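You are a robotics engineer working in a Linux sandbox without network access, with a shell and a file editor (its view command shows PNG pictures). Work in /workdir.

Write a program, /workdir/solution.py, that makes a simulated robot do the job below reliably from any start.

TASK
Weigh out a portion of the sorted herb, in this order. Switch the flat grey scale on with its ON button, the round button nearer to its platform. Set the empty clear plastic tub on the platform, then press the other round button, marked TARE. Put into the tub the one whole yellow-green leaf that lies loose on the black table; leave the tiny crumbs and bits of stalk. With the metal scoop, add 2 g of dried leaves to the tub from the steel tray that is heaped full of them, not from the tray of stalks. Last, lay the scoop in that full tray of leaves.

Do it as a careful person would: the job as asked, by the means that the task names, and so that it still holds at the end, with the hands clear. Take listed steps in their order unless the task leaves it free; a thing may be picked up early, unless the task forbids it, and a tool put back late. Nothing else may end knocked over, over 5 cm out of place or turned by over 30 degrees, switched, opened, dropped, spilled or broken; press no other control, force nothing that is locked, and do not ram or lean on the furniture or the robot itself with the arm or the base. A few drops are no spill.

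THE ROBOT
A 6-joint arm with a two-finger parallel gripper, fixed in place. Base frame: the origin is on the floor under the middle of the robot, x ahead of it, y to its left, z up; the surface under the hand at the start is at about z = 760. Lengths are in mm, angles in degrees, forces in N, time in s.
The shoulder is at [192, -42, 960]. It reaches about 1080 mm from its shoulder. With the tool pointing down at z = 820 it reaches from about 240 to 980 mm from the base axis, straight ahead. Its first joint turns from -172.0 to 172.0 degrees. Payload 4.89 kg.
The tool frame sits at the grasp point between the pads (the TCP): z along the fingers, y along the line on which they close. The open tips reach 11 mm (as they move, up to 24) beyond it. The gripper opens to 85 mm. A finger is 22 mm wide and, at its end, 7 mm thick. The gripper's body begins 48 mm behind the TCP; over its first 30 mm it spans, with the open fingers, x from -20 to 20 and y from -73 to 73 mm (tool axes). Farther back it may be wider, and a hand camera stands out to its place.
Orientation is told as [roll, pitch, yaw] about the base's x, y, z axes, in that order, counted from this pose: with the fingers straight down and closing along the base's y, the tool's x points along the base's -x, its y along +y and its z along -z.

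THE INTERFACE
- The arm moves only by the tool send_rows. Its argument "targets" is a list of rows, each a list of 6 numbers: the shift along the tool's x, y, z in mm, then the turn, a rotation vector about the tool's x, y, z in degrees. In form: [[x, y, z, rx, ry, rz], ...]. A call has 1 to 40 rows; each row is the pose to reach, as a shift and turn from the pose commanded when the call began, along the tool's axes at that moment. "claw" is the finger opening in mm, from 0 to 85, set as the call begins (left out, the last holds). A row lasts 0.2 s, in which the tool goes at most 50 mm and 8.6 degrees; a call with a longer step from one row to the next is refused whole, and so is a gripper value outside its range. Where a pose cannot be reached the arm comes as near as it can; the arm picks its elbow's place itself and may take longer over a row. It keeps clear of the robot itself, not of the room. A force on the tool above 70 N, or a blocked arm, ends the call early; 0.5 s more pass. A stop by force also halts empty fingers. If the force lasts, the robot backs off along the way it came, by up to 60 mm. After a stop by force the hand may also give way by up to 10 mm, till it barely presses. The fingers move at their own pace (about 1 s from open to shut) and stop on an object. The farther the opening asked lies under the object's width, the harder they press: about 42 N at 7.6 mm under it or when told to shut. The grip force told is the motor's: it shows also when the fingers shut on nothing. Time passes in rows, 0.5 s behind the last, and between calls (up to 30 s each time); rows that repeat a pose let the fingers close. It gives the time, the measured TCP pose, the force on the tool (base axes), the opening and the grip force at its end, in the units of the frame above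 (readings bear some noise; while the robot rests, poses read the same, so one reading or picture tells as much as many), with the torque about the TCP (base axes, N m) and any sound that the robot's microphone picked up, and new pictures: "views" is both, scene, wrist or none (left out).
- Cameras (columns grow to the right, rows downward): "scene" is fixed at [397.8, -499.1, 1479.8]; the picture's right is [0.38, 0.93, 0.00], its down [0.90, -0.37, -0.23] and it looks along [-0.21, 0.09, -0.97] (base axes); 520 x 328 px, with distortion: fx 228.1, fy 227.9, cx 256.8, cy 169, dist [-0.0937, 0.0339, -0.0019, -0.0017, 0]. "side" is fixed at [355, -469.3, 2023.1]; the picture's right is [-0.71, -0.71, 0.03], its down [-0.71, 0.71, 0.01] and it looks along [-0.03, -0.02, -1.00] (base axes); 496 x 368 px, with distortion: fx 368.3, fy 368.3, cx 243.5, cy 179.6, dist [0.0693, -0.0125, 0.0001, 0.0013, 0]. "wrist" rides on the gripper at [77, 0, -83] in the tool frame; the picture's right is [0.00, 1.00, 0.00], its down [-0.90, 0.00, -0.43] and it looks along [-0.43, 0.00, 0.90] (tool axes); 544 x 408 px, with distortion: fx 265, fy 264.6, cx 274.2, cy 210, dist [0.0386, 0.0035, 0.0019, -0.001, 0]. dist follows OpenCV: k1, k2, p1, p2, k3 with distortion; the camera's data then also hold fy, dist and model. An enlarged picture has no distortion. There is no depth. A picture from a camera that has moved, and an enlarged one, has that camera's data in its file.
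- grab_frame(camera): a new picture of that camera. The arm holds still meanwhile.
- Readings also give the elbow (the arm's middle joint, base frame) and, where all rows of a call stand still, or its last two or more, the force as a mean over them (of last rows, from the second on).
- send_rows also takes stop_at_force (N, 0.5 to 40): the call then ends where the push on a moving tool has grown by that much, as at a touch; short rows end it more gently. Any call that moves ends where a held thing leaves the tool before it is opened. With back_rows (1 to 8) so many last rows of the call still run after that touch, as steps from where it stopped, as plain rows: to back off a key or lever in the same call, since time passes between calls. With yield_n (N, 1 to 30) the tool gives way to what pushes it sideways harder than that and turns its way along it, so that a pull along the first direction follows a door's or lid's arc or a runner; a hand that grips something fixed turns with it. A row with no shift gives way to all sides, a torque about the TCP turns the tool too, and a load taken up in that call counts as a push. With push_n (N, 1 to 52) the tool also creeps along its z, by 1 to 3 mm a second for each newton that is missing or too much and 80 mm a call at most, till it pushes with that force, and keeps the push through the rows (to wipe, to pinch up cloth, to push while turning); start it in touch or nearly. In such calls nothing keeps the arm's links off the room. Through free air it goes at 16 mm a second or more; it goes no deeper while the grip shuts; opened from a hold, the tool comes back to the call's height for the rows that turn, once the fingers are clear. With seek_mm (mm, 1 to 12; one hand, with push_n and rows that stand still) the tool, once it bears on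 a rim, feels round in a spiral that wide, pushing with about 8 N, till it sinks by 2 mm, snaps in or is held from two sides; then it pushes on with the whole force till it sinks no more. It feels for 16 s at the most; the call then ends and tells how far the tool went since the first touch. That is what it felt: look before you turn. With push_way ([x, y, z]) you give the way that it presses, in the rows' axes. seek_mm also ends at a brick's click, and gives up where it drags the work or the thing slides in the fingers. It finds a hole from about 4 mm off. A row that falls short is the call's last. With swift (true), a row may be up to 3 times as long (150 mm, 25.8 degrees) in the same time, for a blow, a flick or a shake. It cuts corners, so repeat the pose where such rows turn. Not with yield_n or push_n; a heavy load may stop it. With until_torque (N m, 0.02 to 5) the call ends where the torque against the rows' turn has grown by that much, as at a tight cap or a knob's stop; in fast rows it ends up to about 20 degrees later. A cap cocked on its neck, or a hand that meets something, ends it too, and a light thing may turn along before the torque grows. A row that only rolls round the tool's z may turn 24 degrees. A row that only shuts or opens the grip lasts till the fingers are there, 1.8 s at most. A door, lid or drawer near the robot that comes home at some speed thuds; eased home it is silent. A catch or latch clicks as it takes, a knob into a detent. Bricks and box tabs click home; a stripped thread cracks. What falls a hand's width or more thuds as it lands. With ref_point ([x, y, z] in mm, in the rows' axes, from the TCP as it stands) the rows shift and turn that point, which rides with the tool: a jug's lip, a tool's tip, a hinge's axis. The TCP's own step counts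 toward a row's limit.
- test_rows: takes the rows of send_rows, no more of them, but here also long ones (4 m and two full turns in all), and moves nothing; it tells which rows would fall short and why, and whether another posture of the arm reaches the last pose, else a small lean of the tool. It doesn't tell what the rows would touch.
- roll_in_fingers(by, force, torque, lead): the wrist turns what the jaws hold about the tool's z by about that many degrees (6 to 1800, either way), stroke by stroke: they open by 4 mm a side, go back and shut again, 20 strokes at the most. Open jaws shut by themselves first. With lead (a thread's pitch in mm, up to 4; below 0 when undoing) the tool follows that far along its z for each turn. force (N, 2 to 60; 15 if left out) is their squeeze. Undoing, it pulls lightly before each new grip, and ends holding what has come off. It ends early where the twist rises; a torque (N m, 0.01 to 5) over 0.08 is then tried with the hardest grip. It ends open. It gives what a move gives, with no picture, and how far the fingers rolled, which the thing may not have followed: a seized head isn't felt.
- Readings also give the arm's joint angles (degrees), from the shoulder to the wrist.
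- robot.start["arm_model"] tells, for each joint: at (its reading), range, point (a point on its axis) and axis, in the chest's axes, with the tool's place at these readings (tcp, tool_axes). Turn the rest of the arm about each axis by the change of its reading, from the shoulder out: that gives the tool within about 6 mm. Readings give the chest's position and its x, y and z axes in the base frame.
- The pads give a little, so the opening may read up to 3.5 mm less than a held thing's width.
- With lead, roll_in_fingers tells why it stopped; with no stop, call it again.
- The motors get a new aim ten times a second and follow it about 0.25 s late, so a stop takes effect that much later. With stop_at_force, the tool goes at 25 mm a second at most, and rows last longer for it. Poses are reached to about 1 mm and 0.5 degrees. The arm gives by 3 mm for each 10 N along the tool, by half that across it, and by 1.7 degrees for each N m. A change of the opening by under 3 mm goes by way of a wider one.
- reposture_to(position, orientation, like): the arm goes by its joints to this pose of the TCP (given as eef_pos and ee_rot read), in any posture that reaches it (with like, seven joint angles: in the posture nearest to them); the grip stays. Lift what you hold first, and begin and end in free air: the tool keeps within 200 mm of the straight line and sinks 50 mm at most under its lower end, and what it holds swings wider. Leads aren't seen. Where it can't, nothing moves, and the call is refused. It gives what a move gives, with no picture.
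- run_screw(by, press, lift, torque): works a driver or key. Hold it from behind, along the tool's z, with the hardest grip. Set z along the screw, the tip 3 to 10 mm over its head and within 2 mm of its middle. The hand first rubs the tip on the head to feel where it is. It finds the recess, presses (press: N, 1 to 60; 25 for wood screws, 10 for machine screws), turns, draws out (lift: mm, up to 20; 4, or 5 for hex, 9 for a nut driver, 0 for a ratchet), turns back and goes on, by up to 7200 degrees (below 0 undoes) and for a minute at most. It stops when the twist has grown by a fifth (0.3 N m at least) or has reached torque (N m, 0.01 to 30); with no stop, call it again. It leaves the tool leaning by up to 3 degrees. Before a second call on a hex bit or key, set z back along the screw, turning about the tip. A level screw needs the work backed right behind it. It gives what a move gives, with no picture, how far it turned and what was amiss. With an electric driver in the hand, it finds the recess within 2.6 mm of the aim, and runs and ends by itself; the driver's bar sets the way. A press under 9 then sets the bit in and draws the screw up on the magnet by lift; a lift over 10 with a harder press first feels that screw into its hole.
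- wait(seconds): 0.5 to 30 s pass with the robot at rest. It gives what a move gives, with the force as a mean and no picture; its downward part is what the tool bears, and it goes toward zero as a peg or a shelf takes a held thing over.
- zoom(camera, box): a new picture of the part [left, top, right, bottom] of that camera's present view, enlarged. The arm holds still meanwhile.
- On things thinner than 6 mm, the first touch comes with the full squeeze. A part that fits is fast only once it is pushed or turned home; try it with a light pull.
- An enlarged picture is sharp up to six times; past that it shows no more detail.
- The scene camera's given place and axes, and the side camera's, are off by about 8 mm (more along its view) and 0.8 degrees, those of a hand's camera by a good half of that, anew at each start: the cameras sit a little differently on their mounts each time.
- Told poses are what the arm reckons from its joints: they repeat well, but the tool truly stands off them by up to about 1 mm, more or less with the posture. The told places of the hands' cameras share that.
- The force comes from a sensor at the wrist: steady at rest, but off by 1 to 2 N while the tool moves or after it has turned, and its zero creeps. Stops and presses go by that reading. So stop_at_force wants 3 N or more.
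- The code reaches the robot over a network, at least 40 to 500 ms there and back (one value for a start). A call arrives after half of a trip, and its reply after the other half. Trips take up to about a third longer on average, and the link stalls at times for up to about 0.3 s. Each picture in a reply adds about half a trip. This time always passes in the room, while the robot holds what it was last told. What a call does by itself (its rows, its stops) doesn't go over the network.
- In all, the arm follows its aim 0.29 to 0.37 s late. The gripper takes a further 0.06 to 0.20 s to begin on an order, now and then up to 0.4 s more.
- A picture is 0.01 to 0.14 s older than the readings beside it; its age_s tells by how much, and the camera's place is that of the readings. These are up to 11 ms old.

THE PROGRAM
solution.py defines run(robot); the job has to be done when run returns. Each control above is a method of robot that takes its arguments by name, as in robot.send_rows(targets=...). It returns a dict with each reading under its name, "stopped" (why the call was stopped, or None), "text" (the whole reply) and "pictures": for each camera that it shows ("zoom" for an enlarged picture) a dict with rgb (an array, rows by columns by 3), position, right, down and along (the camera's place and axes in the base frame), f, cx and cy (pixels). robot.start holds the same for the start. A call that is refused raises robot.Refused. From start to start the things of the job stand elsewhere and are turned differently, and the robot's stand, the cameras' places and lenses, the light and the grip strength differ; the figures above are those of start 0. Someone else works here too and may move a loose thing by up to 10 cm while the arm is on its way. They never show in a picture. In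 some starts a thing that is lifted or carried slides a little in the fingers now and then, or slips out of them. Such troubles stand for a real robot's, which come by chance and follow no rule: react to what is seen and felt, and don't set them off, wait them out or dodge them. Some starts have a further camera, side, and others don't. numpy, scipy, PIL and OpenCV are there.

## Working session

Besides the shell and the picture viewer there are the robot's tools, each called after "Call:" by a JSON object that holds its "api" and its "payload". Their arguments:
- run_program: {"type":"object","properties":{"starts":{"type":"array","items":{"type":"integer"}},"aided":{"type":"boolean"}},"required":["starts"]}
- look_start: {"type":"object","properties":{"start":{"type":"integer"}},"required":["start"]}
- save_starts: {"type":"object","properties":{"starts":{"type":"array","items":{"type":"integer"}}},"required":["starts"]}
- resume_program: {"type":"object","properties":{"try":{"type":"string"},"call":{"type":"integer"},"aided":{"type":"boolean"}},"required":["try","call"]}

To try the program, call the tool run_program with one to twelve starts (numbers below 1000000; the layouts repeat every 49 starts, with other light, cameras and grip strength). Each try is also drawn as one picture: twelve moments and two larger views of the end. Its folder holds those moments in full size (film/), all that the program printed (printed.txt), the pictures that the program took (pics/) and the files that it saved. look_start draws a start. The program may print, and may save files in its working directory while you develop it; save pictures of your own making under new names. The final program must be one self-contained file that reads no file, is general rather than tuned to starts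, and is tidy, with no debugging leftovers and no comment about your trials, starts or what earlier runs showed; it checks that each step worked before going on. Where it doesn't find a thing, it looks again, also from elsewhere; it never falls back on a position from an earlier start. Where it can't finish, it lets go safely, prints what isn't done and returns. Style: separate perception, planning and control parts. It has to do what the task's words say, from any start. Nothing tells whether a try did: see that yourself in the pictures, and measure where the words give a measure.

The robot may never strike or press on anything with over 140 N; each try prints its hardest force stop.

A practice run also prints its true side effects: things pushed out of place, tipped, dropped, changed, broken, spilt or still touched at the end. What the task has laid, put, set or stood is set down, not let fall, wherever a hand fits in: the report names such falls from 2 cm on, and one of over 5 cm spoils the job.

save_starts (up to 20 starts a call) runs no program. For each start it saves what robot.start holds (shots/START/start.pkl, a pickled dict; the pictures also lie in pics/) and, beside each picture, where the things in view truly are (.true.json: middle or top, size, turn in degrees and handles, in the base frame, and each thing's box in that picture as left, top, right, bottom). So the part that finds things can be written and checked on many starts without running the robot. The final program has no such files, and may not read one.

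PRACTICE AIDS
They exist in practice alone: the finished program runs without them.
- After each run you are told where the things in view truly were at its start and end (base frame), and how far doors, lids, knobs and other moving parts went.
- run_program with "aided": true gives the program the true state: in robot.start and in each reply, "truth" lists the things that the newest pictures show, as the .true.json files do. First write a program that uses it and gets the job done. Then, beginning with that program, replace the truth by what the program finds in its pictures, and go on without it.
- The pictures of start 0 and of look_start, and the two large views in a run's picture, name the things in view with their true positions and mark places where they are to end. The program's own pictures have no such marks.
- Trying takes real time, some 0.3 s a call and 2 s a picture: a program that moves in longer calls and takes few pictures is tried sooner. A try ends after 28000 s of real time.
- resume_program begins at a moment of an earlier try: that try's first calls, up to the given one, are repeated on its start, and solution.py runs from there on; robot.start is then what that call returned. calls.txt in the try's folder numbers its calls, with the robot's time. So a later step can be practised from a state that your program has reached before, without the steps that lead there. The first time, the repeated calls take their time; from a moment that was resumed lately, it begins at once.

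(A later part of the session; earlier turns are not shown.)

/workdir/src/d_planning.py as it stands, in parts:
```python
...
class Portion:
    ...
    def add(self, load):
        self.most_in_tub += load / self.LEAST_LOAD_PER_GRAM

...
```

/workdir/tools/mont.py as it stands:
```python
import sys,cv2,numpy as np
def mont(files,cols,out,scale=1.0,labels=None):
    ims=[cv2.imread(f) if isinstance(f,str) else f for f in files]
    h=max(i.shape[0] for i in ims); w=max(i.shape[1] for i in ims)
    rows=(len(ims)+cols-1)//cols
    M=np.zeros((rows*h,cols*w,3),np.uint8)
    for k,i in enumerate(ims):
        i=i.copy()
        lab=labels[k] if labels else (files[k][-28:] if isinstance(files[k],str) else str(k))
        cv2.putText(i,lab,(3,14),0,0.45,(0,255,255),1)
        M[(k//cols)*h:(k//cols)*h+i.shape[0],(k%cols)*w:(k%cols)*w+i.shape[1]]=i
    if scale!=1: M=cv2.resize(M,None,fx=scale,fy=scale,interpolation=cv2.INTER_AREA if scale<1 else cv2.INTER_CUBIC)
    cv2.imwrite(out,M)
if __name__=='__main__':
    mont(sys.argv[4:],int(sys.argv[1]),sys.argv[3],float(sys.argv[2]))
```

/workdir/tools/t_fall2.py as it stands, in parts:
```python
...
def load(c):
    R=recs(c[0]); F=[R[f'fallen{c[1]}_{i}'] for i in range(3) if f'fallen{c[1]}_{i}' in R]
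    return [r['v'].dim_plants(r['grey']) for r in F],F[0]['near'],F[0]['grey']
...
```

Call:
{"api": "run_program", "payload": {"starts": [21,9,29,26,3,14,22,31,33,5], "aided": true}}

```text
start 21: the program ran to its end; ended at 442 s after 249 calls; force stops 0; side effects: none; picture: runs/046_start21/film.png
truly, at the start (base frame, mm): scale power button middle [190.0, -564.0, 777.0], slid to -0.0 (shut 0.0, open 2.0); weighing tub middle [28.0, -733.0, 782.0], turned 37.0 degrees; scale platform top [270.0, -623.0, 781.0], turned -135.0 degrees; stemmed leaf middle [596.0, -342.0, 763.0], turned -16.0 degrees; tea scoop middle [296.0, -331.0, 777.0], turned -89.0 degrees; herb tray middle [661.0, -599.0, 782.0], turned -135.0 degrees; herb tray top [661.0, -599.0, 763.0], turned -135.0 degrees; filter bag pack middle [-212.0, -990.0, 773.0]; small screw lid middle [85.0, -919.0, 767.0], turned -135.0 degrees
truly, at the end (base frame, mm): scale power button middle [190.0, -564.0, 777.0], slid to -0.0 (shut 0.0, open 2.0); weighing tub middle [271.0, -623.0, 803.0], turned -44.0 degrees; scale platform top [270.0, -623.0, 781.0], turned -135.0 degrees; scale tare button middle [175.0, -549.0, 777.0], slid to -0.0 (shut 0.0, open 2.0); stemmed leaf middle [252.0, -642.0, 787.0], turned -5.0 degrees; tea scoop middle [645.0, -587.0, 789.0], turned 166.0 degrees; herb tray middle [661.0, -599.0, 782.0], turned -135.0 degrees; herb tray top [661.0, -599.0, 763.0], turned -135.0 degrees; kitchen scale middle [248.0, -601.0, 770.0], turned -135.0 degrees; leaf crumb middle [297.0, -764.0, 761.0], turned -125.0 degrees; stalk end middle [389.0, -604.0, 761.0], turned 15.0 degrees; small screw lid middle [85.0, -919.0, 767.0], turned -135.0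 degrees; stalk tray middle [517.0, -779.0, 782.0], turned -135.0 degrees; open packing jar middle [78.0, -1018.0, 812.0], turned -120.0 degrees; syrup pump middle [264.0, -1084.0, 924.0], slid to -0.0 (shut 0.0, open 13.0)
truly, parts that move: scale power button slides from 0 (shut) to 2 (open) mm: -0 at the start, -0 to 1.2 on the way, -0 at the end; scale tare button slides from 0 (shut) to 2 (open) mm: -0 at the start, -0 to 1.3 on the way, -0 at the end; syrup pump slides from 0 (shut) to 13 (open) mm: -0 at the start, -0 to -0 on the way, -0 at the end
Done: the leaf and 2 g of dried leaves are in the tub, and the scoop lies in the tray.
G 104 902 -0 =0 78 1081 -255 =0 ~1.0 272 G 247 682 -145 =0 292 286 345 664 -0 =2 30 area 2985

start 9: the program ran to its end; ended at 398 s after 230 calls; force stops 0; side effects: none; picture: runs/046_start9/film.png
truly, at the start (base frame, mm): scale power button middle [190.0, -564.0, 777.0], slid to -0.0 (shut 0.0, open 2.0); weighing tub middle [15.0, -675.0, 782.0], turned 72.0 degrees; scale platform top [270.0, -623.0, 781.0], turned -135.0 degrees; scale tare button middle [175.0, -549.0, 777.0], slid to -0.0 (shut 0.0, open 2.0); stemmed leaf middle [494.0, -275.0, 763.0], turned -171.0 degrees; tea scoop middle [562.0, -179.0, 777.0], turned 134.0 degrees; herb tray middle [661.0, -599.0, 782.0], turned -135.0 degrees; herb tray top [661.0, -599.0, 763.0], turned -135.0 degrees; kitchen scale middle [248.0, -601.0, 770.0], turned -135.0 degrees
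truly, at the end (base frame, mm): scale power button middle [190.0, -564.0, 777.0], slid to -0.0 (shut 0.0, open 2.0); weighing tub middle [270.0, -624.0, 803.0], turned 134.0 degrees; scale platform top [270.0, -623.0, 781.0], turned -135.0 degrees; scale tare button middle [175.0, -549.0, 777.0], slid to -0.0 (shut 0.0, open 2.0); stemmed leaf middle [257.0, -639.0, 787.0], turned -172.0 degrees; tea scoop middle [647.0, -590.0, 791.0], turned 163.0 degrees; herb tray middle [661.0, -599.0, 782.0], turned -135.0 degrees; herb tray top [661.0, -599.0, 763.0], turned -135.0 degrees; kitchen scale middle [248.0, -601.0, 770.0], turned -135.0 degrees; leaf crumb middle [297.0, -764.0, 761.0], turned -125.0 degrees; stalk end middle [389.0, -604.0, 761.0], turned 15.0 degrees; small screw lid middle [85.0, -919.0, 767.0], turned -135.0 degrees; stalk tray middle [517.0, -779.0, 782.0], turned -135.0 degrees; open packing jar middle [78.0, -1018.0, 812.0], turned -120.0 degrees; syrup pump middle [264.0, -1084.0, 924.0], slid to -0.0 (shut 0.0, open 13.0)
truly, parts that move: scale power button slides from 0 (shut) to 2 (open) mm: -0 at the start, -0 to 1.2 on the way, -0 at the end; scale tare button slides from 0 (shut) to 2 (open) mm: -0 at the start, -0 to 1.3 on the way, -0 at the end; syrup pump slides from 0 (shut) to 13 (open) mm: -0 at the start, -0 to -0 on the way, -0 at the end
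Done: the leaf and 2 g of dried leaves are in the tub, and the scoop lies in the tray.
G G 56 1849 -71 =2 41 462 -483 =2 561 787 -195 =2 216 area 3299

start 29: the program ran to its end; ended at 431 s after 226 calls; force stops 0; side effects: none; picture: runs/046_start29/film.png
truly, at the start (base frame, mm): scale power button middle [190.0, -494.0, 777.0], slid to -0.0 (shut 0.0, open 2.0); weighing tub middle [2.0, -641.0, 782.0], turned -22.0 degrees; scale platform top [269.0, -552.0, 781.0], turned -135.0 degrees; scale tare button middle [175.0, -478.0, 777.0], slid to -0.0 (shut 0.0, open 2.0); stemmed leaf middle [411.0, -475.0, 763.0], turned -76.0 degrees; tea scoop middle [578.0, -150.0, 777.0], turned 7.0 degrees; herb tray middle [661.0, -528.0, 782.0], turned -135.0 degrees; herb tray top [661.0, -528.0, 763.0], turned -135.0 degrees; kitchen scale middle [247.0, -530.0, 770.0], turned -135.0 degrees; small screw lid middle [85.0, -849.0, 767.0], turned -135.0 degrees
truly, at the end (base frame, mm): scale power button middle [190.0, -494.0, 777.0], slid to -0.0 (shut 0.0, open 2.0); weighing tub middle [269.0, -553.0, 803.0], turned -45.0 degrees; scale platform top [269.0, -552.0, 781.0], turned -135.0 degrees; scale tare button middle [175.0, -478.0, 777.0], slid to -0.0 (shut 0.0, open 2.0); stemmed leaf middle [253.0, -567.0, 787.0], turned -75.0 degrees; tea scoop middle [647.0, -514.0, 791.0], turned 163.0 degrees; herb tray middle [661.0, -528.0, 782.0], turned -135.0 degrees; herb tray top [661.0, -528.0, 763.0], turned -135.0 degrees; kitchen scale middle [247.0, -530.0, 770.0], turned -135.0 degrees; leaf crumb middle [297.0, -693.0, 761.0], turned -125.0 degrees; stalk end middle [389.0, -533.0, 761.0], turned 15.0 degrees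; small screw lid middle [85.0, -849.0, 767.0], turned -135.0 degrees; stalk tray middle [517.0, -708.0, 782.0], turned -135.0 degrees; open packing jar middle [78.0, -948.0, 812.0], turned -120.0 degrees; syrup pump middle [264.0, -1013.0, 924.0], slid to -0.0 (shut 0.0, open 13.0)
truly, parts that move: scale power button slides from 0 (shut) to 2 (open) mm: -0 at the start, -0 to 1.3 on the way, -0 at the end; scale tare button slides from 0 (shut) to 2 (open) mm: -0 at the start, -0 to 1.4 on the way, -0 at the end; syrup pump slides from 0 (shut) to 13 (open) mm: -0 at the start, -0 to -0 on the way, -0 at the end
Done: the leaf and 2 g of dried leaves are in the tub, and the scoop lies in the tray.
G G G 63 1176 -336 =0 339 1820 -424 =2 400 area 3180

start 26: the program ran to its end; ended at 479 s after 243 calls; force stops 0; side effects: none; picture: runs/046_start26/film.png
truly, at the start (base frame, mm): scale power button middle [226.0, -529.0, 777.0], slid to -0.0 (shut 0.0, open 2.0); weighing tub middle [33.0, -650.0, 782.0], turned 175.0 degrees; scale platform top [305.0, -588.0, 781.0], turned -135.0 degrees; scale tare button middle [210.0, -514.0, 777.0], slid to -0.0 (shut 0.0, open 2.0); stemmed leaf middle [348.0, -469.0, 763.0], turned 124.0 degrees; tea scoop middle [424.0, -297.0, 777.0], turned -47.0 degrees; herb tray middle [697.0, -563.0, 782.0], turned -135.0 degrees; herb tray top [697.0, -563.0, 763.0], turned -135.0 degrees
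truly, at the end (base frame, mm): scale power button middle [226.0, -529.0, 777.0], slid to -0.0 (shut 0.0, open 2.0); weighing tub middle [305.0, -587.0, 803.0], turned 136.0 degrees; scale platform top [305.0, -588.0, 781.0], turned -135.0 degrees; scale tare button middle [210.0, -514.0, 777.0], slid to -0.0 (shut 0.0, open 2.0); stemmed leaf middle [288.0, -607.0, 787.0], turned 66.0 degrees; tea scoop middle [685.0, -551.0, 792.0], turned 164.0 degrees; herb tray middle [697.0, -563.0, 782.0], turned -135.0 degrees; herb tray top [697.0, -563.0, 763.0], turned -135.0 degrees; kitchen scale middle [283.0, -566.0, 770.0], turned -135.0 degrees; leaf crumb middle [332.0, -728.0, 761.0], turned -125.0 degrees; stalk end middle [425.0, -569.0, 761.0], turned 15.0 degrees; small screw lid middle [120.0, -884.0, 767.0], turned -135.0 degrees; stalk tray middle [552.0, -743.0, 782.0], turned -135.0 degrees
truly, parts that move: scale power button slides from 0 (shut) to 2 (open) mm: -0 at the start, -0 to 1.3 on the way, -0 at the end; scale tare button slides from 0 (shut) to 2 (open) mm: -0 at the start, -0 to 1.3 on the way, -0 at the end
Done: the leaf and 2 g of dried leaves are in the tub, and the scoop lies in the tray.
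G 61 997 -299 =0 380 1625 -27 =2 39 area 3824

start 3: the program ran to its end; ended at 289 s after 173 calls; force stops 0; side effects: none; picture: runs/046_start3/film.png
truly, at the start (base frame, mm): weighing tub middle [10.0, -629.0, 782.0], turned 127.0 degrees; scale platform top [305.0, -588.0, 781.0], turned -135.0 degrees; stemmed leaf middle [404.0, -453.0, 763.0], turned -30.0 degrees; tea scoop middle [595.0, -220.0, 777.0], turned -52.0 degrees; herb tray middle [697.0, -564.0, 782.0], turned -135.0 degrees; herb tray top [697.0, -564.0, 763.0], turned -135.0 degrees; stalk end middle [552.0, -422.0, 761.0], turned -100.0 degrees; leaf crumb middle [482.0, -539.0, 761.0], turned -85.0 degrees; leaf jar middle [834.0, -351.0, 886.0], turned -123.0 degrees; stalk end middle [424.0, -569.0, 761.0], turned 15.0 degrees; kitchen scale middle [283.0, -566.0, 770.0], turned -135.0 degrees
truly, at the end (base frame, mm): scale power button middle [226.0, -529.0, 777.0], slid to -0.0 (shut 0.0, open 2.0); weighing tub middle [305.0, -588.0, 803.0], turned 134.0 degrees; scale platform top [305.0, -588.0, 781.0], turned -135.0 degrees; scale tare button middle [210.0, -514.0, 777.0], slid to -0.0 (shut 0.0, open 2.0); stemmed leaf middle [287.0, -602.0, 787.0], turned -29.0 degrees; tea scoop middle [680.0, -555.0, 793.0], turned 165.0 degrees; herb tray middle [697.0, -564.0, 782.0], turned -135.0 degrees; herb tray top [697.0, -564.0, 763.0], turned -135.0 degrees; kitchen scale middle [283.0, -566.0, 770.0], turned -135.0 degrees; leaf crumb middle [332.0, -728.0, 761.0], turned -125.0 degrees; stalk end middle [424.0, -569.0, 761.0], turned 15.0 degrees; small screw lid middle [120.0, -884.0, 767.0], turned -135.0 degrees; stalk tray middle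 [552.0, -744.0, 782.0], turned -135.0 degrees; open packing jar middle [113.0, -983.0, 812.0], turned -120.0 degrees; syrup pump middle [299.0, -1048.0, 924.0], slid to -0.0 (shut 0.0, open 13.0)
truly, parts that move: scale power button slides from 0 (shut) to 2 (open) mm: -0 at the start, -0 to 1.2 on the way, -0 at the end; scale tare button slides from 0 (shut) to 2 (open) mm: -0 at the start, -0 to 1.1 on the way, -0 at the end; syrup pump slides from 0 (shut) to 13 (open) mm: -0 at the start, -0 to -0 on the way, -0 at the end
Done: the leaf and 2 g of dried leaves are in the tub, and the scoop lies in the tray.
G 48 1218 -115 =0 72 1303 -109 =2 54 area 2906

start 14: the program ran to its end; ended at 567 s after 298 calls; force stops 0; side effects: none; picture: runs/046_start14/film.png
truly, at the start (base frame, mm): weighing tub middle [42.0, -646.0, 782.0], turned -52.0 degrees; scale platform top [305.0, -588.0, 781.0], turned -135.0 degrees; stemmed leaf middle [444.0, -261.0, 763.0], turned 7.0 degrees; tea scoop middle [490.0, -129.0, 777.0], turned -66.0 degrees; herb tray middle [697.0, -563.0, 782.0], turned -135.0 degrees; herb tray top [697.0, -563.0, 763.0], turned -135.0 degrees; stalk end middle [552.0, -422.0, 761.0], turned -100.0 degrees
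truly, at the end (base frame, mm): scale power button middle [226.0, -529.0, 777.0], slid to -0.0 (shut 0.0, open 2.0); weighing tub middle [306.0, -588.0, 803.0], turned -45.0 degrees; scale platform top [305.0, -588.0, 781.0], turned -135.0 degrees; scale tare button middle [210.0, -514.0, 777.0], slid to -0.0 (shut 0.0, open 2.0); stemmed leaf middle [289.0, -604.0, 787.0], turned 178.0 degrees; tea scoop middle [681.0, -550.0, 789.0], turned 163.0 degrees; herb tray middle [697.0, -563.0, 782.0], turned -135.0 degrees; herb tray top [697.0, -563.0, 763.0], turned -135.0 degrees; kitchen scale middle [283.0, -566.0, 770.0], turned -135.0 degrees; leaf crumb middle [332.0, -728.0, 761.0], turned -125.0 degrees; stalk end middle [425.0, -569.0, 761.0], turned 15.0 degrees; small screw lid middle [120.0, -884.0, 767.0], turned -135.0 degrees; stalk tray middle [552.0, -743.0, 782.0], turned -135.0 degrees; open packing jar middle [113.0, -983.0, 812.0], turned -120.0 degrees; syrup pump middle [299.0, -1048.0, 924.0], slid to -0.0 (shut 0.0, open 13.0)
truly, parts that move: scale power button slides from 0 (shut) to 2 (open) mm: -0 at the start, -0 to 1.3 on the way, -0 at the end; scale tare button slides from 0 (shut) to 2 (open) mm: -0 at the start, -0 to 1.3 on the way, -0 at the end; syrup pump slides from 0 (shut) to 13 (open) mm: -0 at the start, -0 to -0 on the way, -0 at the end
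Done: the leaf and 2 g of dried leaves are in the tub, and the scoop lies in the tray.
G 49 773 -451 =0 538 1305 -672 =0 221 916 -876 =0 432 1052 ~1.1 -591 =2 ~1.0 690 G 590 536 1082 -461 =2 322 area 4151

start 22: the program ran to its end; ended at 493 s after 239 calls; force stops 0; side effects: none; picture: runs/046_start22/film.png
truly, at the start (base frame, mm): scale power button middle [534.0, -265.0, 777.0], slid to -0.0 (shut 0.0, open 2.0); weighing tub middle [482.0, -581.0, 782.0], turned 112.0 degrees; scale platform top [631.0, -250.0, 781.0], turned -90.0 degrees; scale tare button middle [512.0, -265.0, 777.0], slid to -0.0 (shut 0.0, open 2.0); stemmed leaf middle [653.0, -80.0, 763.0], turned -109.0 degrees; tea scoop middle [461.0, 58.0, 777.0], turned -3.0 degrees; herb tray middle [891.0, 44.0, 782.0], turned -90.0 degrees; herb tray top [891.0, 44.0, 763.0], turned -90.0 degrees; kitchen scale middle [600.0, -250.0, 770.0], turned -90.0 degrees
truly, at the end (base frame, mm): scale power button middle [534.0, -265.0, 777.0], slid to -0.0 (shut 0.0, open 2.0); weighing tub middle [631.0, -250.0, 803.0], turned -180.0 degrees; scale platform top [631.0, -250.0, 781.0], turned -90.0 degrees; scale tare button middle [512.0, -265.0, 777.0], slid to -0.0 (shut 0.0, open 2.0); stemmed leaf middle [633.0, -271.0, 787.0], turned -111.0 degrees; tea scoop middle [873.0, 44.0, 790.0], turned -152.0 degrees; herb tray middle [891.0, 44.0, 782.0], turned -90.0 degrees; herb tray top [891.0, 44.0, 763.0], turned -90.0 degrees; kitchen scale middle [600.0, -250.0, 770.0], turned -90.0 degrees; leaf crumb middle [750.0, -330.0, 761.0], turned -80.0 degrees; stalk end middle [702.0, -152.0, 761.0], turned 60.0 degrees; small screw lid middle [710.0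, -590.0, 767.0], turned -90.0 degrees; stalk tray middle [916.0, -185.0, 782.0], turned -90.0 degrees; open packing jar middle [775.0, -665.0, 812.0], turned -75.0 degrees; syrup pump middle [953.0, -580.0, 924.0], slid to -0.0 (shut 0.0, open 13.0)
truly, parts that move: scale power button slides from 0 (shut) to 2 (open) mm: -0 at the start, -0 to 1.2 on the way, -0 at the end; scale tare button slides from 0 (shut) to 2 (open) mm: -0 at the start, -0 to 1.3 on the way, -0 at the end; syrup pump slides from 0 (shut) to 13 (open) mm: -0 at the start, -0 to -0 on the way, -0 at the end
Done: the leaf and 2 g of dried leaves are in the tub, and the scoop lies in the tray.
G G 67 1279 -648 =0 721 1502 -297 =0 354 444 815 -422 =2 434 424 569 1018 125 271 275 area 2801

start 31: the program ran to its end; ended at 506 s after 258 calls; force stops 0; side effects: none; picture: runs/046_start31/film.png
truly, at the start (base frame, mm): scale power button middle [226.0, -600.0, 777.0], slid to -0.0 (shut 0.0, open 2.0); weighing tub middle [188.0, -798.0, 782.0], turned -138.0 degrees; scale platform top [305.0, -658.0, 781.0], turned -135.0 degrees; scale tare button middle [210.0, -584.0, 777.0], slid to -0.0 (shut 0.0, open 2.0); stemmed leaf middle [342.0, -338.0, 763.0], turned -31.0 degrees; tea scoop middle [627.0, -257.0, 777.0], turned 48.0 degrees; herb tray middle [697.0, -634.0, 782.0], turned -135.0 degrees; herb tray top [697.0, -634.0, 763.0], turned -135.0 degrees; kitchen scale middle [283.0, -636.0, 770.0], turned -135.0 degrees
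truly, at the end (base frame, mm): scale power button middle [226.0, -600.0, 777.0], slid to -0.0 (shut 0.0, open 2.0); weighing tub middle [305.0, -661.0, 803.0], turned 135.0 degrees; scale platform top [305.0, -658.0, 781.0], turned -135.0 degrees; scale tare button middle [210.0, -584.0, 777.0], slid to -0.0 (shut 0.0, open 2.0); stemmed leaf middle [286.0, -682.0, 787.0], turned -25.0 degrees; tea scoop middle [683.0, -623.0, 789.0], turned 163.0 degrees; herb tray middle [697.0, -634.0, 782.0], turned -135.0 degrees; herb tray top [697.0, -634.0, 763.0], turned -135.0 degrees; kitchen scale middle [283.0, -636.0, 770.0], turned -135.0 degrees; leaf crumb middle [332.0, -799.0, 761.0], turned -125.0 degrees; stalk end middle [425.0, -639.0, 761.0], turned 15.0 degrees; small screw lid middle [120.0, -955.0, 767.0], turned -135.0 degrees; stalk tray middle [552.0, -814.0, 782.0], turned -135.0 degrees; open packing jar middle [113.0, -1054.0, 812.0], turned -120.0 degrees; syrup pump middle [299.0, -1119.0, 924.0], slid to -0.0 (shut 0.0, open 13.0)
truly, parts that move: scale power button slides from 0 (shut) to 2 (open) mm: -0 at the start, -0 to 1.4 on the way, -0 at the end; scale tare button slides from 0 (shut) to 2 (open) mm: -0 at the start, -0 to 1.4 on the way, -0 at the end; syrup pump slides from 0 (shut) to 13 (open) mm: -0 at the start, -0 to -0 on the way, -0 at the end
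Done: the leaf and 2 g of dried leaves are in the tub, and the scoop lies in the tray.
G G 46 779 -132 =0 191 1162 -69 =2 184 146 154 226 750 -116 =3 G 141 area 3939

start 33: the program ran to its end; ended at 340 s after 185 calls; force stops 0; side effects: none; picture: runs/046_start33/film.png
truly, at the start (base frame, mm): scale power button middle [190.0, -564.0, 777.0], slid to -0.0 (shut 0.0, open 2.0); weighing tub middle [1.0, -729.0, 782.0], turned 13.0 degrees; scale platform top [270.0, -623.0, 781.0], turned -135.0 degrees; stemmed leaf middle [576.0, -357.0, 763.0], turned -97.0 degrees; tea scoop middle [388.0, -411.0, 777.0], turned -30.0 degrees; herb tray middle [661.0, -599.0, 782.0], turned -135.0 degrees; herb tray top [661.0, -599.0, 763.0], turned -135.0 degrees; filter bag pack middle [-212.0, -990.0, 773.0]; small screw lid middle [85.0, -919.0, 767.0], turned -135.0 degrees; open packing jar middle [78.0, -1018.0, 812.0], turned -120.0 degrees
truly, at the end (base frame, mm): scale power button middle [190.0, -564.0, 777.0], slid to -0.0 (shut 0.0, open 2.0); weighing tub middle [268.0, -625.0, 803.0], turned -46.0 degrees; scale platform top [270.0, -623.0, 781.0], turned -135.0 degrees; scale tare button middle [175.0, -549.0, 777.0], slid to -0.0 (shut 0.0, open 2.0); stemmed leaf middle [250.0, -640.0, 787.0], turned -77.0 degrees; tea scoop middle [646.0, -588.0, 788.0], turned 163.0 degrees; herb tray middle [661.0, -599.0, 782.0], turned -135.0 degrees; herb tray top [661.0, -599.0, 763.0], turned -135.0 degrees; kitchen scale middle [248.0, -601.0, 770.0], turned -135.0 degrees; leaf crumb middle [297.0, -764.0, 761.0], turned -125.0 degrees; stalk end middle [389.0, -604.0, 761.0], turned 15.0 degrees; small screw lid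 middle [85.0, -919.0, 767.0], turned -135.0 degrees; stalk tray middle [517.0, -779.0, 782.0], turned -135.0 degrees; open packing jar middle [78.0, -1018.0, 812.0], turned -120.0 degrees; syrup pump middle [264.0, -1084.0, 924.0], slid to -0.0 (shut 0.0, open 13.0)
truly, parts that move: scale power button slides from 0 (shut) to 2 (open) mm: -0 at the start, -0 to 1.2 on the way, -0 at the end; scale tare button slides from 0 (shut) to 2 (open) mm: -0 at the start, -0 to 1.3 on the way, -0 at the end; syrup pump slides from 0 (shut) to 13 (open) mm: -0 at the start, -0 to -0 on the way, -0 at the end
Done: the leaf and 2 g of dried leaves are in the tub, and the scoop lies in the tray.
G 27 948 -157 =0 221 1083 -39 =2 28 34 15 16 173 168 area 2648

start 5: the program ran to its end; ended at 437 s after 197 calls; force stops 0; side effects: leaf crumb tipped; picture: runs/046_start5/film.png
truly, at the start (base frame, mm): scale power button middle [483.0, -265.0, 777.0], slid to -0.0 (shut 0.0, open 2.0); weighing tub middle [392.0, -594.0, 782.0], turned -11.0 degrees; scale platform top [581.0, -250.0, 781.0], turned -90.0 degrees; scale tare button middle [462.0, -265.0, 777.0], slid to -0.0 (shut 0.0, open 2.0); stemmed leaf middle [491.0, -1.0, 763.0], turned 90.0 degrees; tea scoop middle [482.0, 206.0, 777.0], turned -146.0 degrees; herb tray middle [841.0, 44.0, 782.0], turned -90.0 degrees; herb tray top [841.0, 44.0, 763.0], turned -90.0 degrees; kitchen scale middle [550.0, -250.0, 770.0], turned -90.0 degrees
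truly, at the end (base frame, mm): scale power button middle [483.0, -265.0, 777.0], slid to -0.0 (shut 0.0, open 2.0); weighing tub middle [584.0, -251.0, 803.0], turned 0.0 degrees; scale platform top [581.0, -250.0, 781.0], turned -90.0 degrees; scale tare button middle [462.0, -265.0, 777.0], slid to -0.0 (shut 0.0, open 2.0); stemmed leaf middle [588.0, -277.0, 787.0], turned 107.0 degrees; tea scoop middle [822.0, 43.0, 789.0], turned -153.0 degrees; herb tray middle [841.0, 44.0, 782.0], turned -90.0 degrees; herb tray top [841.0, 44.0, 763.0], turned -90.0 degrees; kitchen scale middle [550.0, -250.0, 770.0], turned -90.0 degrees; leaf crumb middle [700.0, -330.0, 761.0], turned -80.0 degrees; stalk end middle [652.0, -152.0, 761.0], turned 60.0 degrees; small screw lid middle [660.0, -590.0, 767.0], turned -90.0 degrees; stalk tray middle [866.0, -186.0, 782.0], turned -90.0 degrees; open packing jar middle [725.0, -665.0, 812.0], turned -75.0 degrees; syrup pump middle [903.0, -580.0, 924.0], slid to -0.0 (shut 0.0, open 13.0)
truly, parts that move: scale power button slides from 0 (shut) to 2 (open) mm: -0 at the start, -0 to 1.2 on the way, -0 at the end; scale tare button slides from 0 (shut) to 2 (open) mm: -0 at the start, -0 to 1.2 on the way, -0 at the end; syrup pump slides from 0 (shut) to 13 (open) mm: -0 at the start, -0 to -0 on the way, -0 at the end
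Done: the leaf and 2 g of dried leaves are in the tub, and the scoop lies in the tray.
G 25 1477 -294 =0 380 349 619 939 -256 =2 312 307 ~1.1 869 ~1.1 22 G 323 318 323 319 area 2732
```

```bash
cd /workdir && ls runs/046_start5 && cat runs/046_start5/printed.txt | head -20
```

```text
calls.txt
film
film.png
log.txt
pics
printed.txt
rec.pkl
solution.py
Done: the leaf and 2 g of dried leaves are in the tub, and the scoop lies in the tray.
G 25 1477 -294 =0 380 349 619 939 -256 =2 312 307 ~1.1 869 ~1.1 22 G 323 318 323 319 area 2732
```

View /workdir/runs/046_start5/film.png

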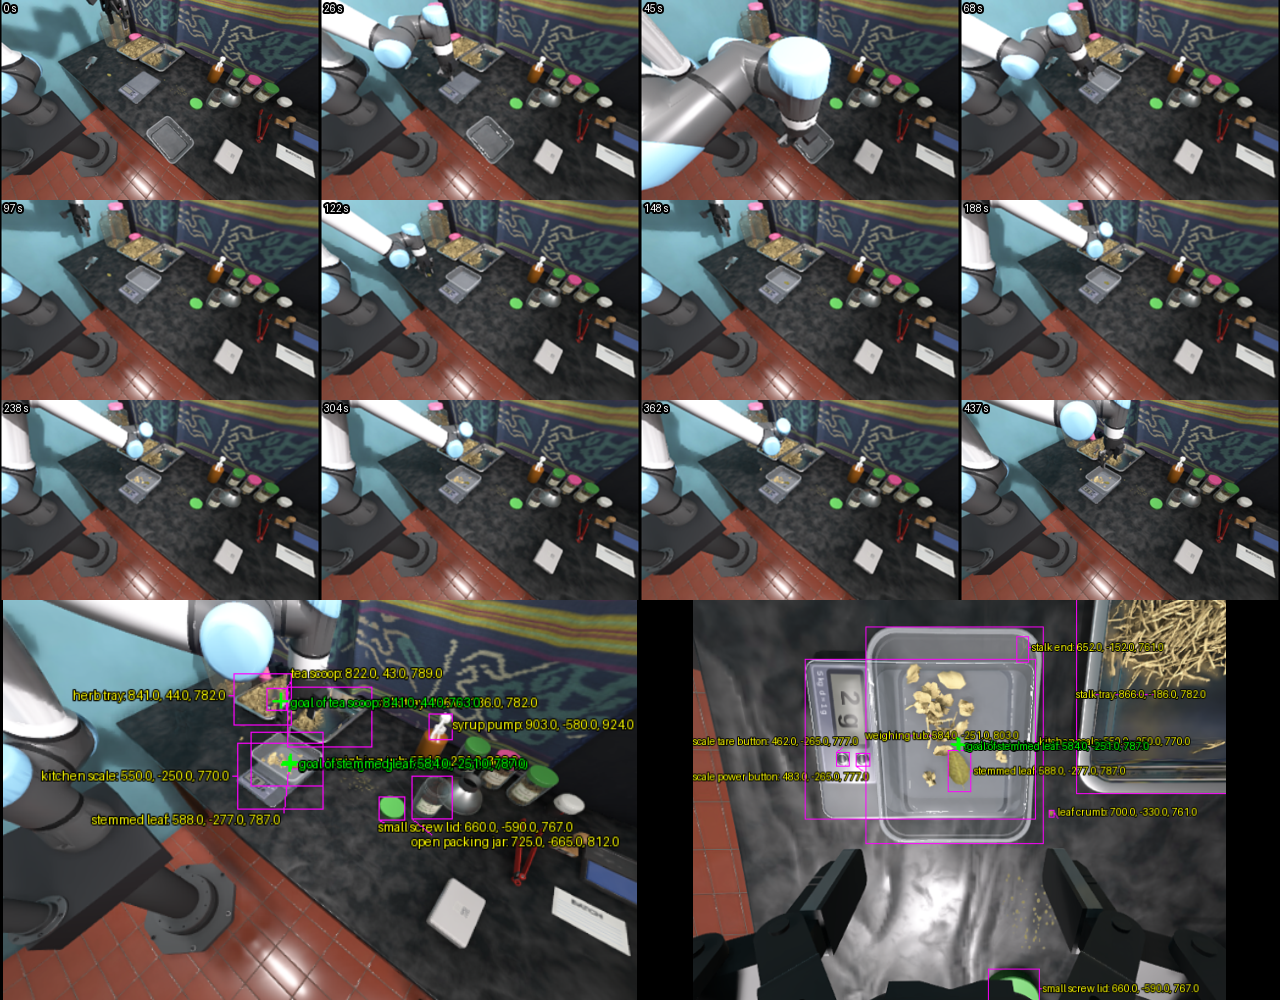

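```bash
cd /workdir && python3 - <<'E'
import json,glob,numpy as np,collections
out=collections.Counter()
for d in sorted(glob.glob('shots/*')):
    T=[]
    for f in glob.glob(d+'/**/*.true.json',recursive=True):
        j=json.load(open(f)); j=j if isinstance(j,list) else j.get('things',j)
        T+=j
    p=[t for t in T if t['name']=='scale platform']
    if not p: continue
    p=p[0]; c=np.array(p.get('top') or p.get('centre') or p.get('middle')); a=np.radians(p.get('turn',p.get('yaw',0))+90)
    R=np.array([[np.cos(a),np.sin(a)],[-np.sin(a),np.cos(a)]])
    seen=set()
    for t in T:
        if 'crumb' in t['name'] or 'stalk end' in t['name'] or 'bit' in t['name']:
            q=R@(np.array(t.get('centre') or t.get('middle'))[:2]-c[:2]); seen.add((t['name'],int(round(q[0]/3)*3),int(round(q[1]/3)*3),str(t.get('size'))))
    for s in seen: out[s]+=1
for k,v in sorted(out.items()): print(k,v)
E
grep -v "SEAT\|scoop_in_hand\|load_area\|read_display\|no:" runs/046_start5/log.txt | cut -c1-170 | sed -n 1,140p
```

```text
('leaf crumb', 75, 372, '[9.0, 6.0, 1.0]') 1
('leaf crumb', 90, 159, '[10.0, 6.0, 1.0]') 2
('stalk end', 57, 291, '[24.0, 9.0, 2.0]') 7
('stalk end', 57, 465, '[24.0, 9.0, 2.0]') 1
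('stalk end', 60, 465, '[24.0, 9.0, 2.0]') 3
('stalk end', 72, 99, '[24.0, 9.0, 2.0]') 7
0s #0 > survey
16s #12 p6   calibrate = [[2.2, 2.3, -7.5, 0.3, 0.6, -0.0],P(583,-251,0 y-0 p0 r0 s0.82)]
16s #12 > seek_trays
20s #14 p7   find_trays = [P(842,43,0 y-0 p0 r0 s1.00),P(867,-187,0 y-0 p0 r0 s0.25)]
20s #14 > switch_on
24s #17 > press
26s #19 p10   check_scale = None
28s #20 p11   check_scale = None
   stop: stopped in row 10: the force on the tool changed by as much as was asked; the commanded po [484.7, -265.7, 801.4] [0.2, -0.7, 0.7]
    ['heard: click']
33s #22 p12   press = view
34s #24 > place_tub
34s #24 > seek tub
38s #26 p14   find_tub = P(392,-594,0 y-11 p-0 r-0 s0.80)
41s #28 p15   find_tub = P(393,-595,0 y-11 p-0 r-0 s0.85)
41s #28 p15   seek = P(393,-595,0 y-11 p-0 r-0 s0.85)
41s #28 > close_in tub
46s #31 p16   find_tub = P(393,-594,0 y-11 p-0 r-0 s0.80)
50s #32 p17   find_tub = P(393,-595,0 y-11 p-0 r-0 s0.77)
53s #33 p18   find_tub = P(392,-594,0 y-11 p-0 r-0 s0.72)
53s #33 p18   close_in = [Grasp(Pose[323.1, -581.3, 804.7][167.0, 0.0, 79.2] c-281),P(392,-594,0 y-11 p-0 r-0 s0.72)]
55s #34 p18   grip = 7.20
   stop: stopped in row 12: the force on the tool changed by as much as was asked; the commanded po [512.9, -250.5, 828.3] [0.0, 0.4, 1.3]
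66s #38 p18   grip = 30.00
68s #39 > seek tub
71s #41 p19   find_tub = P(586,-251,21 y-0 p0 r0 s0.73)
71s #41 p19   seek = P(586,-251,21 y-0 p0 r0 s0.73)
71s #41 > tare
75s #44 > press
77s #46 p22   check_scale = None
79s #47 p23   check_scale = None
   stop: stopped in row 10: the force on the tool changed by as much as was asked; the commanded po [463.8, -266.0, 801.4] [-0.3, 0.4, 1.6]
    ['heard: click']
84s #49 p24   press = view
86s #51 > add_leaf
86s #51 > seek scoop
97s #57 p28   seek = P(468,197,28 y33 p0 r11 s0.69)
97s #57 > seek leaf
101s #59 p29   find_leaf = None
104s #61 p30   find_leaf = P(492,1,0 y90 p0 r0 s0.89)
106s #63 p31   find_leaf = P(492,1,0 y90 p0 r0 s0.98)
106s #63 p31   seek = P(492,1,0 y90 p0 r0 s0.98)
106s #63 > close_in leaf
112s #66 p32   find_leaf = P(492,1,0 y90 p0 r0 s1.00)
116s #67 p33   find_leaf = P(492,1,0 y89 p0 r0 s0.98)
119s #68 p34   find_leaf = P(492,1,0 y90 p0 r0 s0.92)
119s #68 p34   close_in = [Grasp(Pose[492.4, 1.4, 786.9][180.0, 0.0, 89.8] c3),P(492,1,0 y90 p0 r0 s0.92)]
   stop: stopped in row 4: the force on the tool changed by as much as was asked; the commanded pos [492.4, 0.7, 782.1] [-0.9, 0.7, 2.6]
124s #71 p34   grip = 25.50
   stop: stopped in row 5: the force on the tool changed by as much as was asked; the commanded pos [585.4, -273.9, 809.0] [-0.6, 0.1, 0.3]
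134s #75 p34   grip = 35.10
136s #76 > place_tub
136s #76 > seek tub
140s #79 p35   find_tub = P(585,-251,21 y-0 p0 r0 s0.73)
140s #79 p35   seek = P(585,-251,21 y-0 p0 r0 s0.73)
144s #82 > add_herb
144s #82 > load_scoop
144s #82 > seek scoop
148s #84 p38   seek = P(468,196,28 y33 p0 r12 s0.69)
148s #84 > close_in scoop
158s #87 p39   follow_scoop = P(469,196,28 y33 p0 r13 s0.69)
162s #88 p40   follow_scoop = P(469,196,28 y33 p0 r14 s0.76)
165s #89 p41   follow_scoop = P(469,196,28 y33 p0 r14 s0.77)
165s #89 p41   close_in = [Grasp(Pose[486.7, 207.3, 790.1][-164.4, -40.9, 23.0] c0),P(469,196,28 y33 p0 r14 s0.77)]
167s #90 p41   grip = 59.70
177s #94 p44   has_moved = False
191s #98 p46   load_scoop = 1476.68
191s #98 > pour
208s #105 p49   pour = 0
208s #105 > load_scoop
215s #107 p51   has_moved = False
256s #119 p57   load_scoop = 938.56
256s #119 > pour
274s #126 p60   pour = 2
274s #126 > load_scoop
280s #128 p62   has_moved = False
324s #141 > let_go
   stop: stopped in row 11: the force on the tool changed by as much as was asked; the commanded po [534.5, 32.7, 791.6] [0.3, 0.8, -0.9]
333s #144 p68   grip = 71.70
335s #145 > seek scoop
339s #147 p69   seek = P(536,30,28 y91 p0 r11 s0.67)
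339s #147 > close_in scoop
346s #150 p70   follow_scoop = P(537,30,28 y91 p0 r10 s0.64)
350s #151 p71   follow_scoop = P(537,30,28 y90 p0 r11 s0.71)
352s #152 p72   follow_scoop = P(536,30,28 y89 p0 r14 s0.75)
352s #152 p72   close_in = [Grasp(Pose[536.4, 51.4, 789.6][-165.9, -41.1, 80.0] c0),P(536,30,28 y89 p0 r14 s0.75)]
355s #153 p72   grip = 59.70
363s #157 p75   has_moved = False
388s #165 > lay_scoop
391s #167 p81   has_moved = False
   stop: stopped in row 8: the force on the tool changed by as much as was asked; the commanded pos [825.6, 43.9, 802.5] [-0.1, 0.2, 0.2]
399s #170 p81   grip = 73.50
402s #171 > study_scoop
412s #180 p87   find_fallen_scoop = P(806,37,39 y26 p-4 r1 s0.72)
424s #189 p93   find_fallen_scoop = P(807,36,38 y27 p-5 r-1 s0.75)
424s #189 p93   study_scoop = P(807,36,38 y27 p-5 r-1 s0.75)
424s #189 > check_portion
424s #189 > seek tub
431s #191 p94   find_tub = P(585,-251,21 y-0 p0 r0 s0.73)
431s #191 p94   seek = P(585,-251,21 y-0 p0 r0 s0.73)
```

```bash
cd /workdir && ls runs/046_start5/pics | grep -v json | tr '\n' ' '; ls runs/046_start5/film; grep -l . runs/046_start5/pics/*true* 2>/dev/null | head -3
```

```text
000_scene.png 000_side.png 000_wrist.png 002_wrist.png 004_wrist.png 006_wrist.png 009_wrist.png 011_wrist.png 014_wrist.png 016_wrist.png 019_wrist.png 020_zoom.png 022_wrist.png 024_wrist.png 026_wrist.png 029_zoom.png 031_wrist.png 034_wrist.png 038_wrist.png 039_wrist.png 041_wrist.png 052_wrist.png 054_wrist.png 056_zoom.png 058_wrist.png 059_wrist.png 062_wrist.png 064_zoom.png 066_wrist.png 069_wrist.png 071_wrist.png 074_wrist.png 077_wrist.png 079_wrist.png 083_wrist.png 084_wrist.png 086_wrist.png 099_wrist.png 102_wrist.png 103_zoom.png 105_wrist.png 109_wrist.png 111_wrist.png 112_wrist.png 116_wrist.png 117_wrist.png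 118_wrist.png 123_wrist.png 124_wrist.png 125_wrist.png 131_wrist.png 132_zoom.png 133_wrist.png 135_wrist.png 139_wrist.png 140_wrist.png 144_wrist.png 145_wrist.png 149_wrist.png 150_wrist.png 151_wrist.png 157_wrist.png 158_zoom.png 159_wrist.png 160_wrist.png 164_wrist.png 165_wrist.png 169_wrist.png 170_wrist.png 174_wrist.png 176_wrist.png 182_wrist.png 186_wrist.png 187_wrist.png 188_wrist.png 191_wrist.png 192_wrist.png 194_wrist.png 197_wrist.png 198_wrist.png 202_wrist.png 203_wrist.png 204_wrist.png 205_wrist.png 211_wrist.png 213_zoom.png 215_wrist.png 216_zoom.png 218_wrist.png 219_zoom.png 221_wrist.png 222_zoom.png 224_wrist.png 225_zoom.png 227_wrist.png 228_zoom.png 231_wrist.png 233_wrist.png 234_zoom.png 236_wrist.png 237_zoom.png 00_0s.png
01_26s.png
02_45s.png
03_68s.png
04_97s.png
05_122s.png
06_148s.png
07_188s.png
08_238s.png
09_304s.png
10_362s.png
11_437s.png
```

```bash
cd /workdir && P=runs/046_start5/pics; python3 tools/mont.py 3 1 view/a.png $P/014_wrist.png $P/074_wrist.png $P/182_wrist.png $P/211_wrist.png $P/215_wrist.png $P/218_wrist.png $P/221_wrist.png $P/227_wrist.png $P/231_wrist.png
```

```text
(no output)
```

View /workdir/view/a.png

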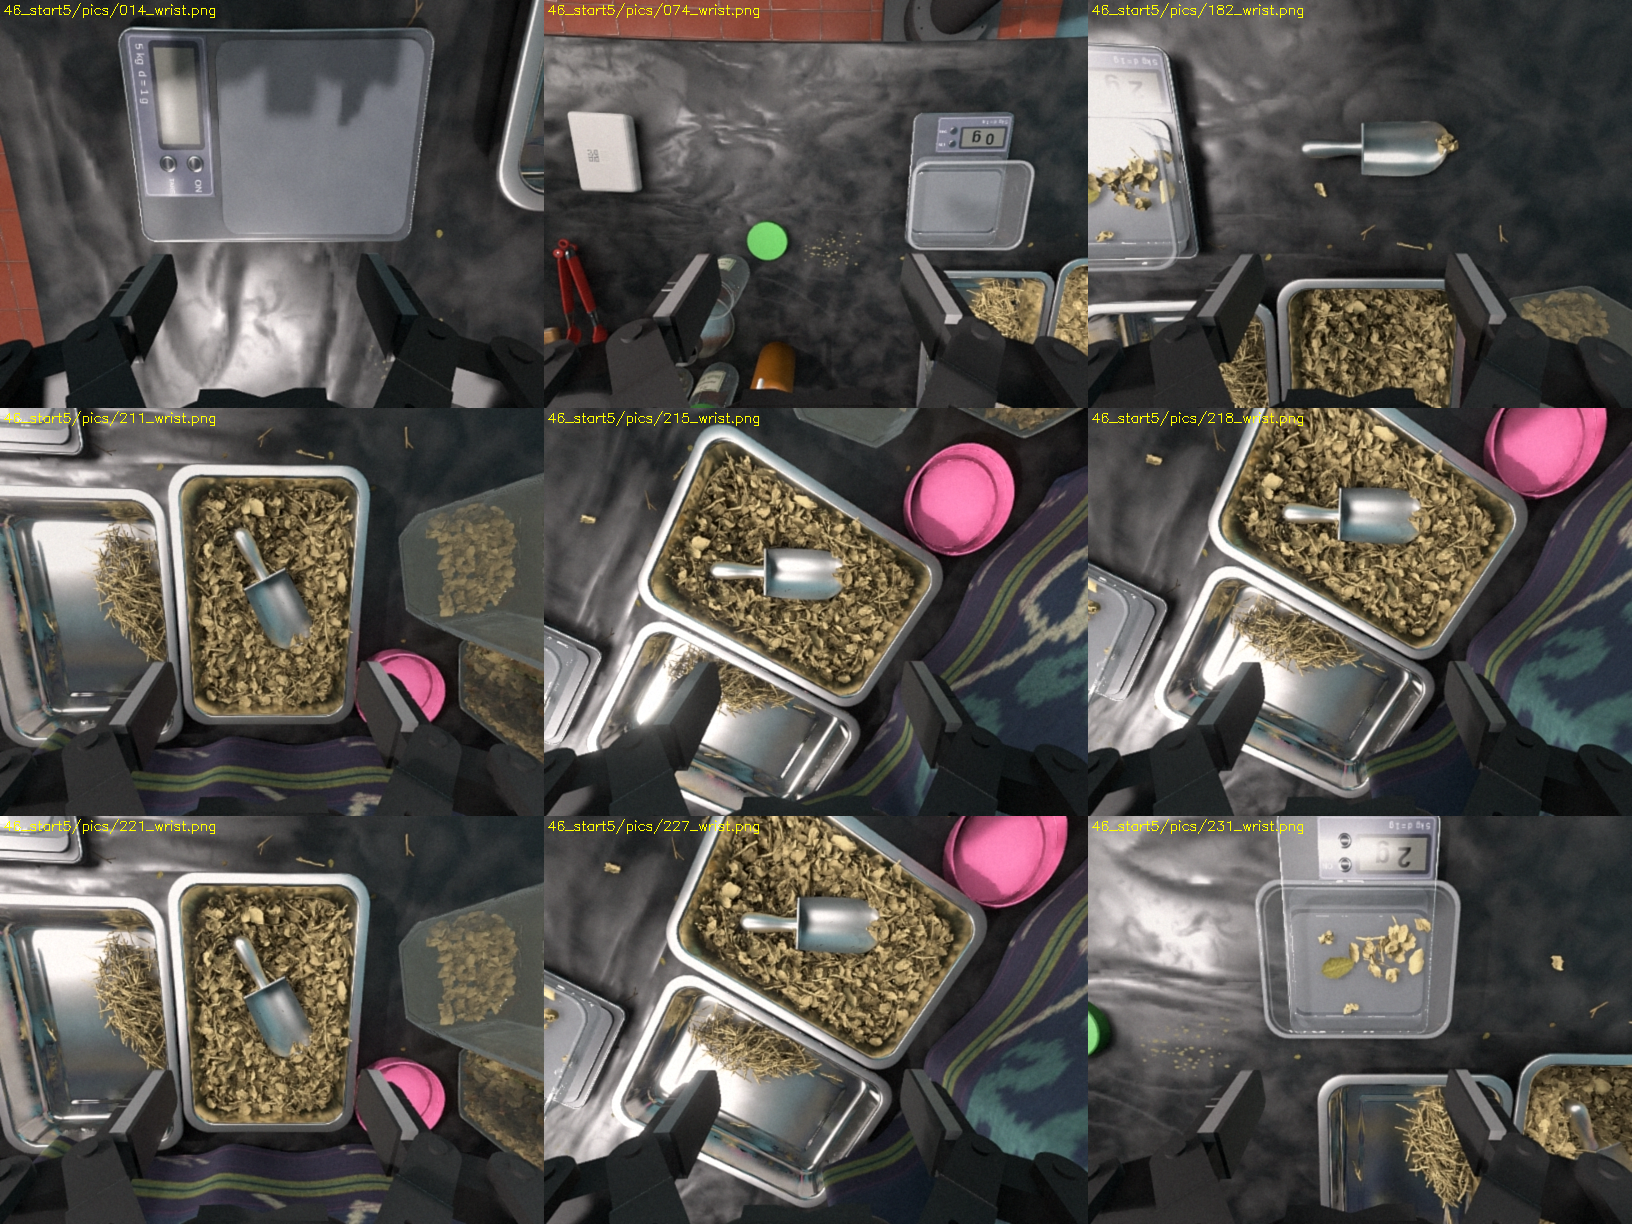

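```bash
cd /workdir && cat > tools/t_ortho.py <<'E'
import sys,json,numpy as np,cv2
run=sys.argv[1]; cx,cy,yaw=map(float,sys.argv[2:5]); x0,x1,y0,y1=map(float,sys.argv[5:9]); k=float(sys.argv[9]); outs=[]
for n in sys.argv[10:]:
    j=json.load(open(f'runs/{run}/pics/{n}.json')); im=cv2.imread(f'runs/{run}/pics/{n}.png')
    X,Y=np.meshgrid(np.arange(x0,x1,1/k),np.arange(y1,y0,-1/k)); a=np.radians(yaw)
    P=np.stack([cx+X*np.cos(a)-Y*np.sin(a),cy+X*np.sin(a)+Y*np.cos(a),X*0+760],-1)-j['position']
    u,v,w=P@j['right'],P@j['down'],P@j['along']; u=u/w; v=v/w; d=j.get('dist',[0]*5); r=u*u+v*v; s=1+d[0]*r+d[1]*r*r
    o=cv2.remap(im,(j['cx']+j['f']*u*s).astype('f4'),(j['cy']+j.get('fy',j['f'])*v*s).astype('f4'),cv2.INTER_CUBIC)
    cv2.putText(o,n,(4,16),0,.5,(0,255,255)); outs.append(o)
cv2.imwrite('view/a.png',np.hstack(outs))
E
python3 tools/t_ortho.py 046_start5 581 -250 0 -40 260 60 520 1.3 016_wrist 077_wrist 182_wrist 211_wrist
```

```text
(no output)
```

View /workdir/view/a.png

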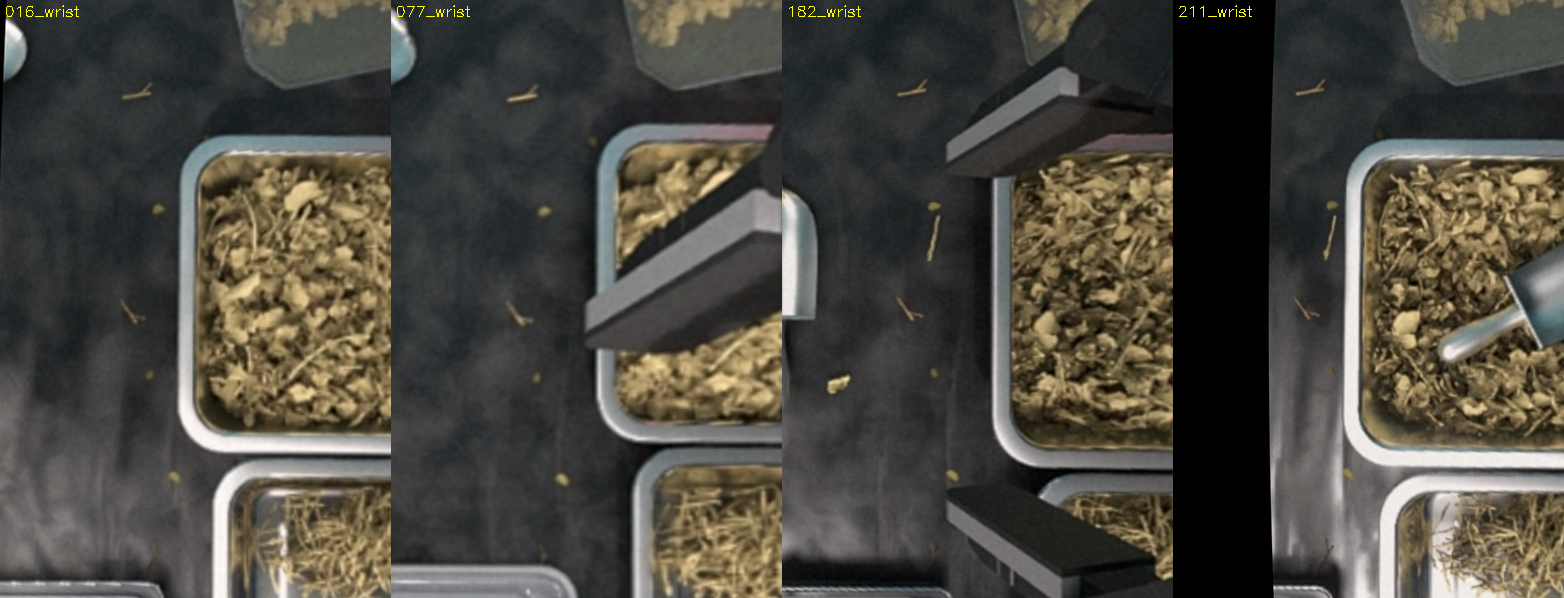

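```bash
cd /workdir && for r in runs/046_*; do echo "$r: $(grep -c MISHAP $r/log.txt) $(grep -h 'MISHAP\|thud\|REACH\|refused' $r/log.txt | cut -c1-90 | tr '\n' ';')"; done; python3 tools/mont.py 4 0.75 view/a.png $(for r in runs/046_*; do ls $r/pics/*_wrist.png | tail -3 | head -1; done)
```

```text
runs/046_start14: 4 MISHAP what the fingers held slipped out of them;MISHAP the fingers did not get a good hold of the leaf;MISHAP the fingers did not get a good hold of the leaf;MISHAP what the fingers held slipped out of them;
runs/046_start21: 0 
runs/046_start22: 1 MISHAP what the fingers held slipped out of them;
runs/046_start26: 4 MISHAP what the fingers held slipped out of them;MISHAP what the fingers held slipped out of them;MISHAP the fingers did not get a good hold of the leaf;MISHAP the fingers did not get a good hold of the leaf;
runs/046_start29: 1 MISHAP what the fingers held slipped out of them;
runs/046_start3: 0 
runs/046_start31: 0 
runs/046_start33: 0 
runs/046_start5: 0 
runs/046_start9: 1 MISHAP what the fingers held slipped out of them;
```

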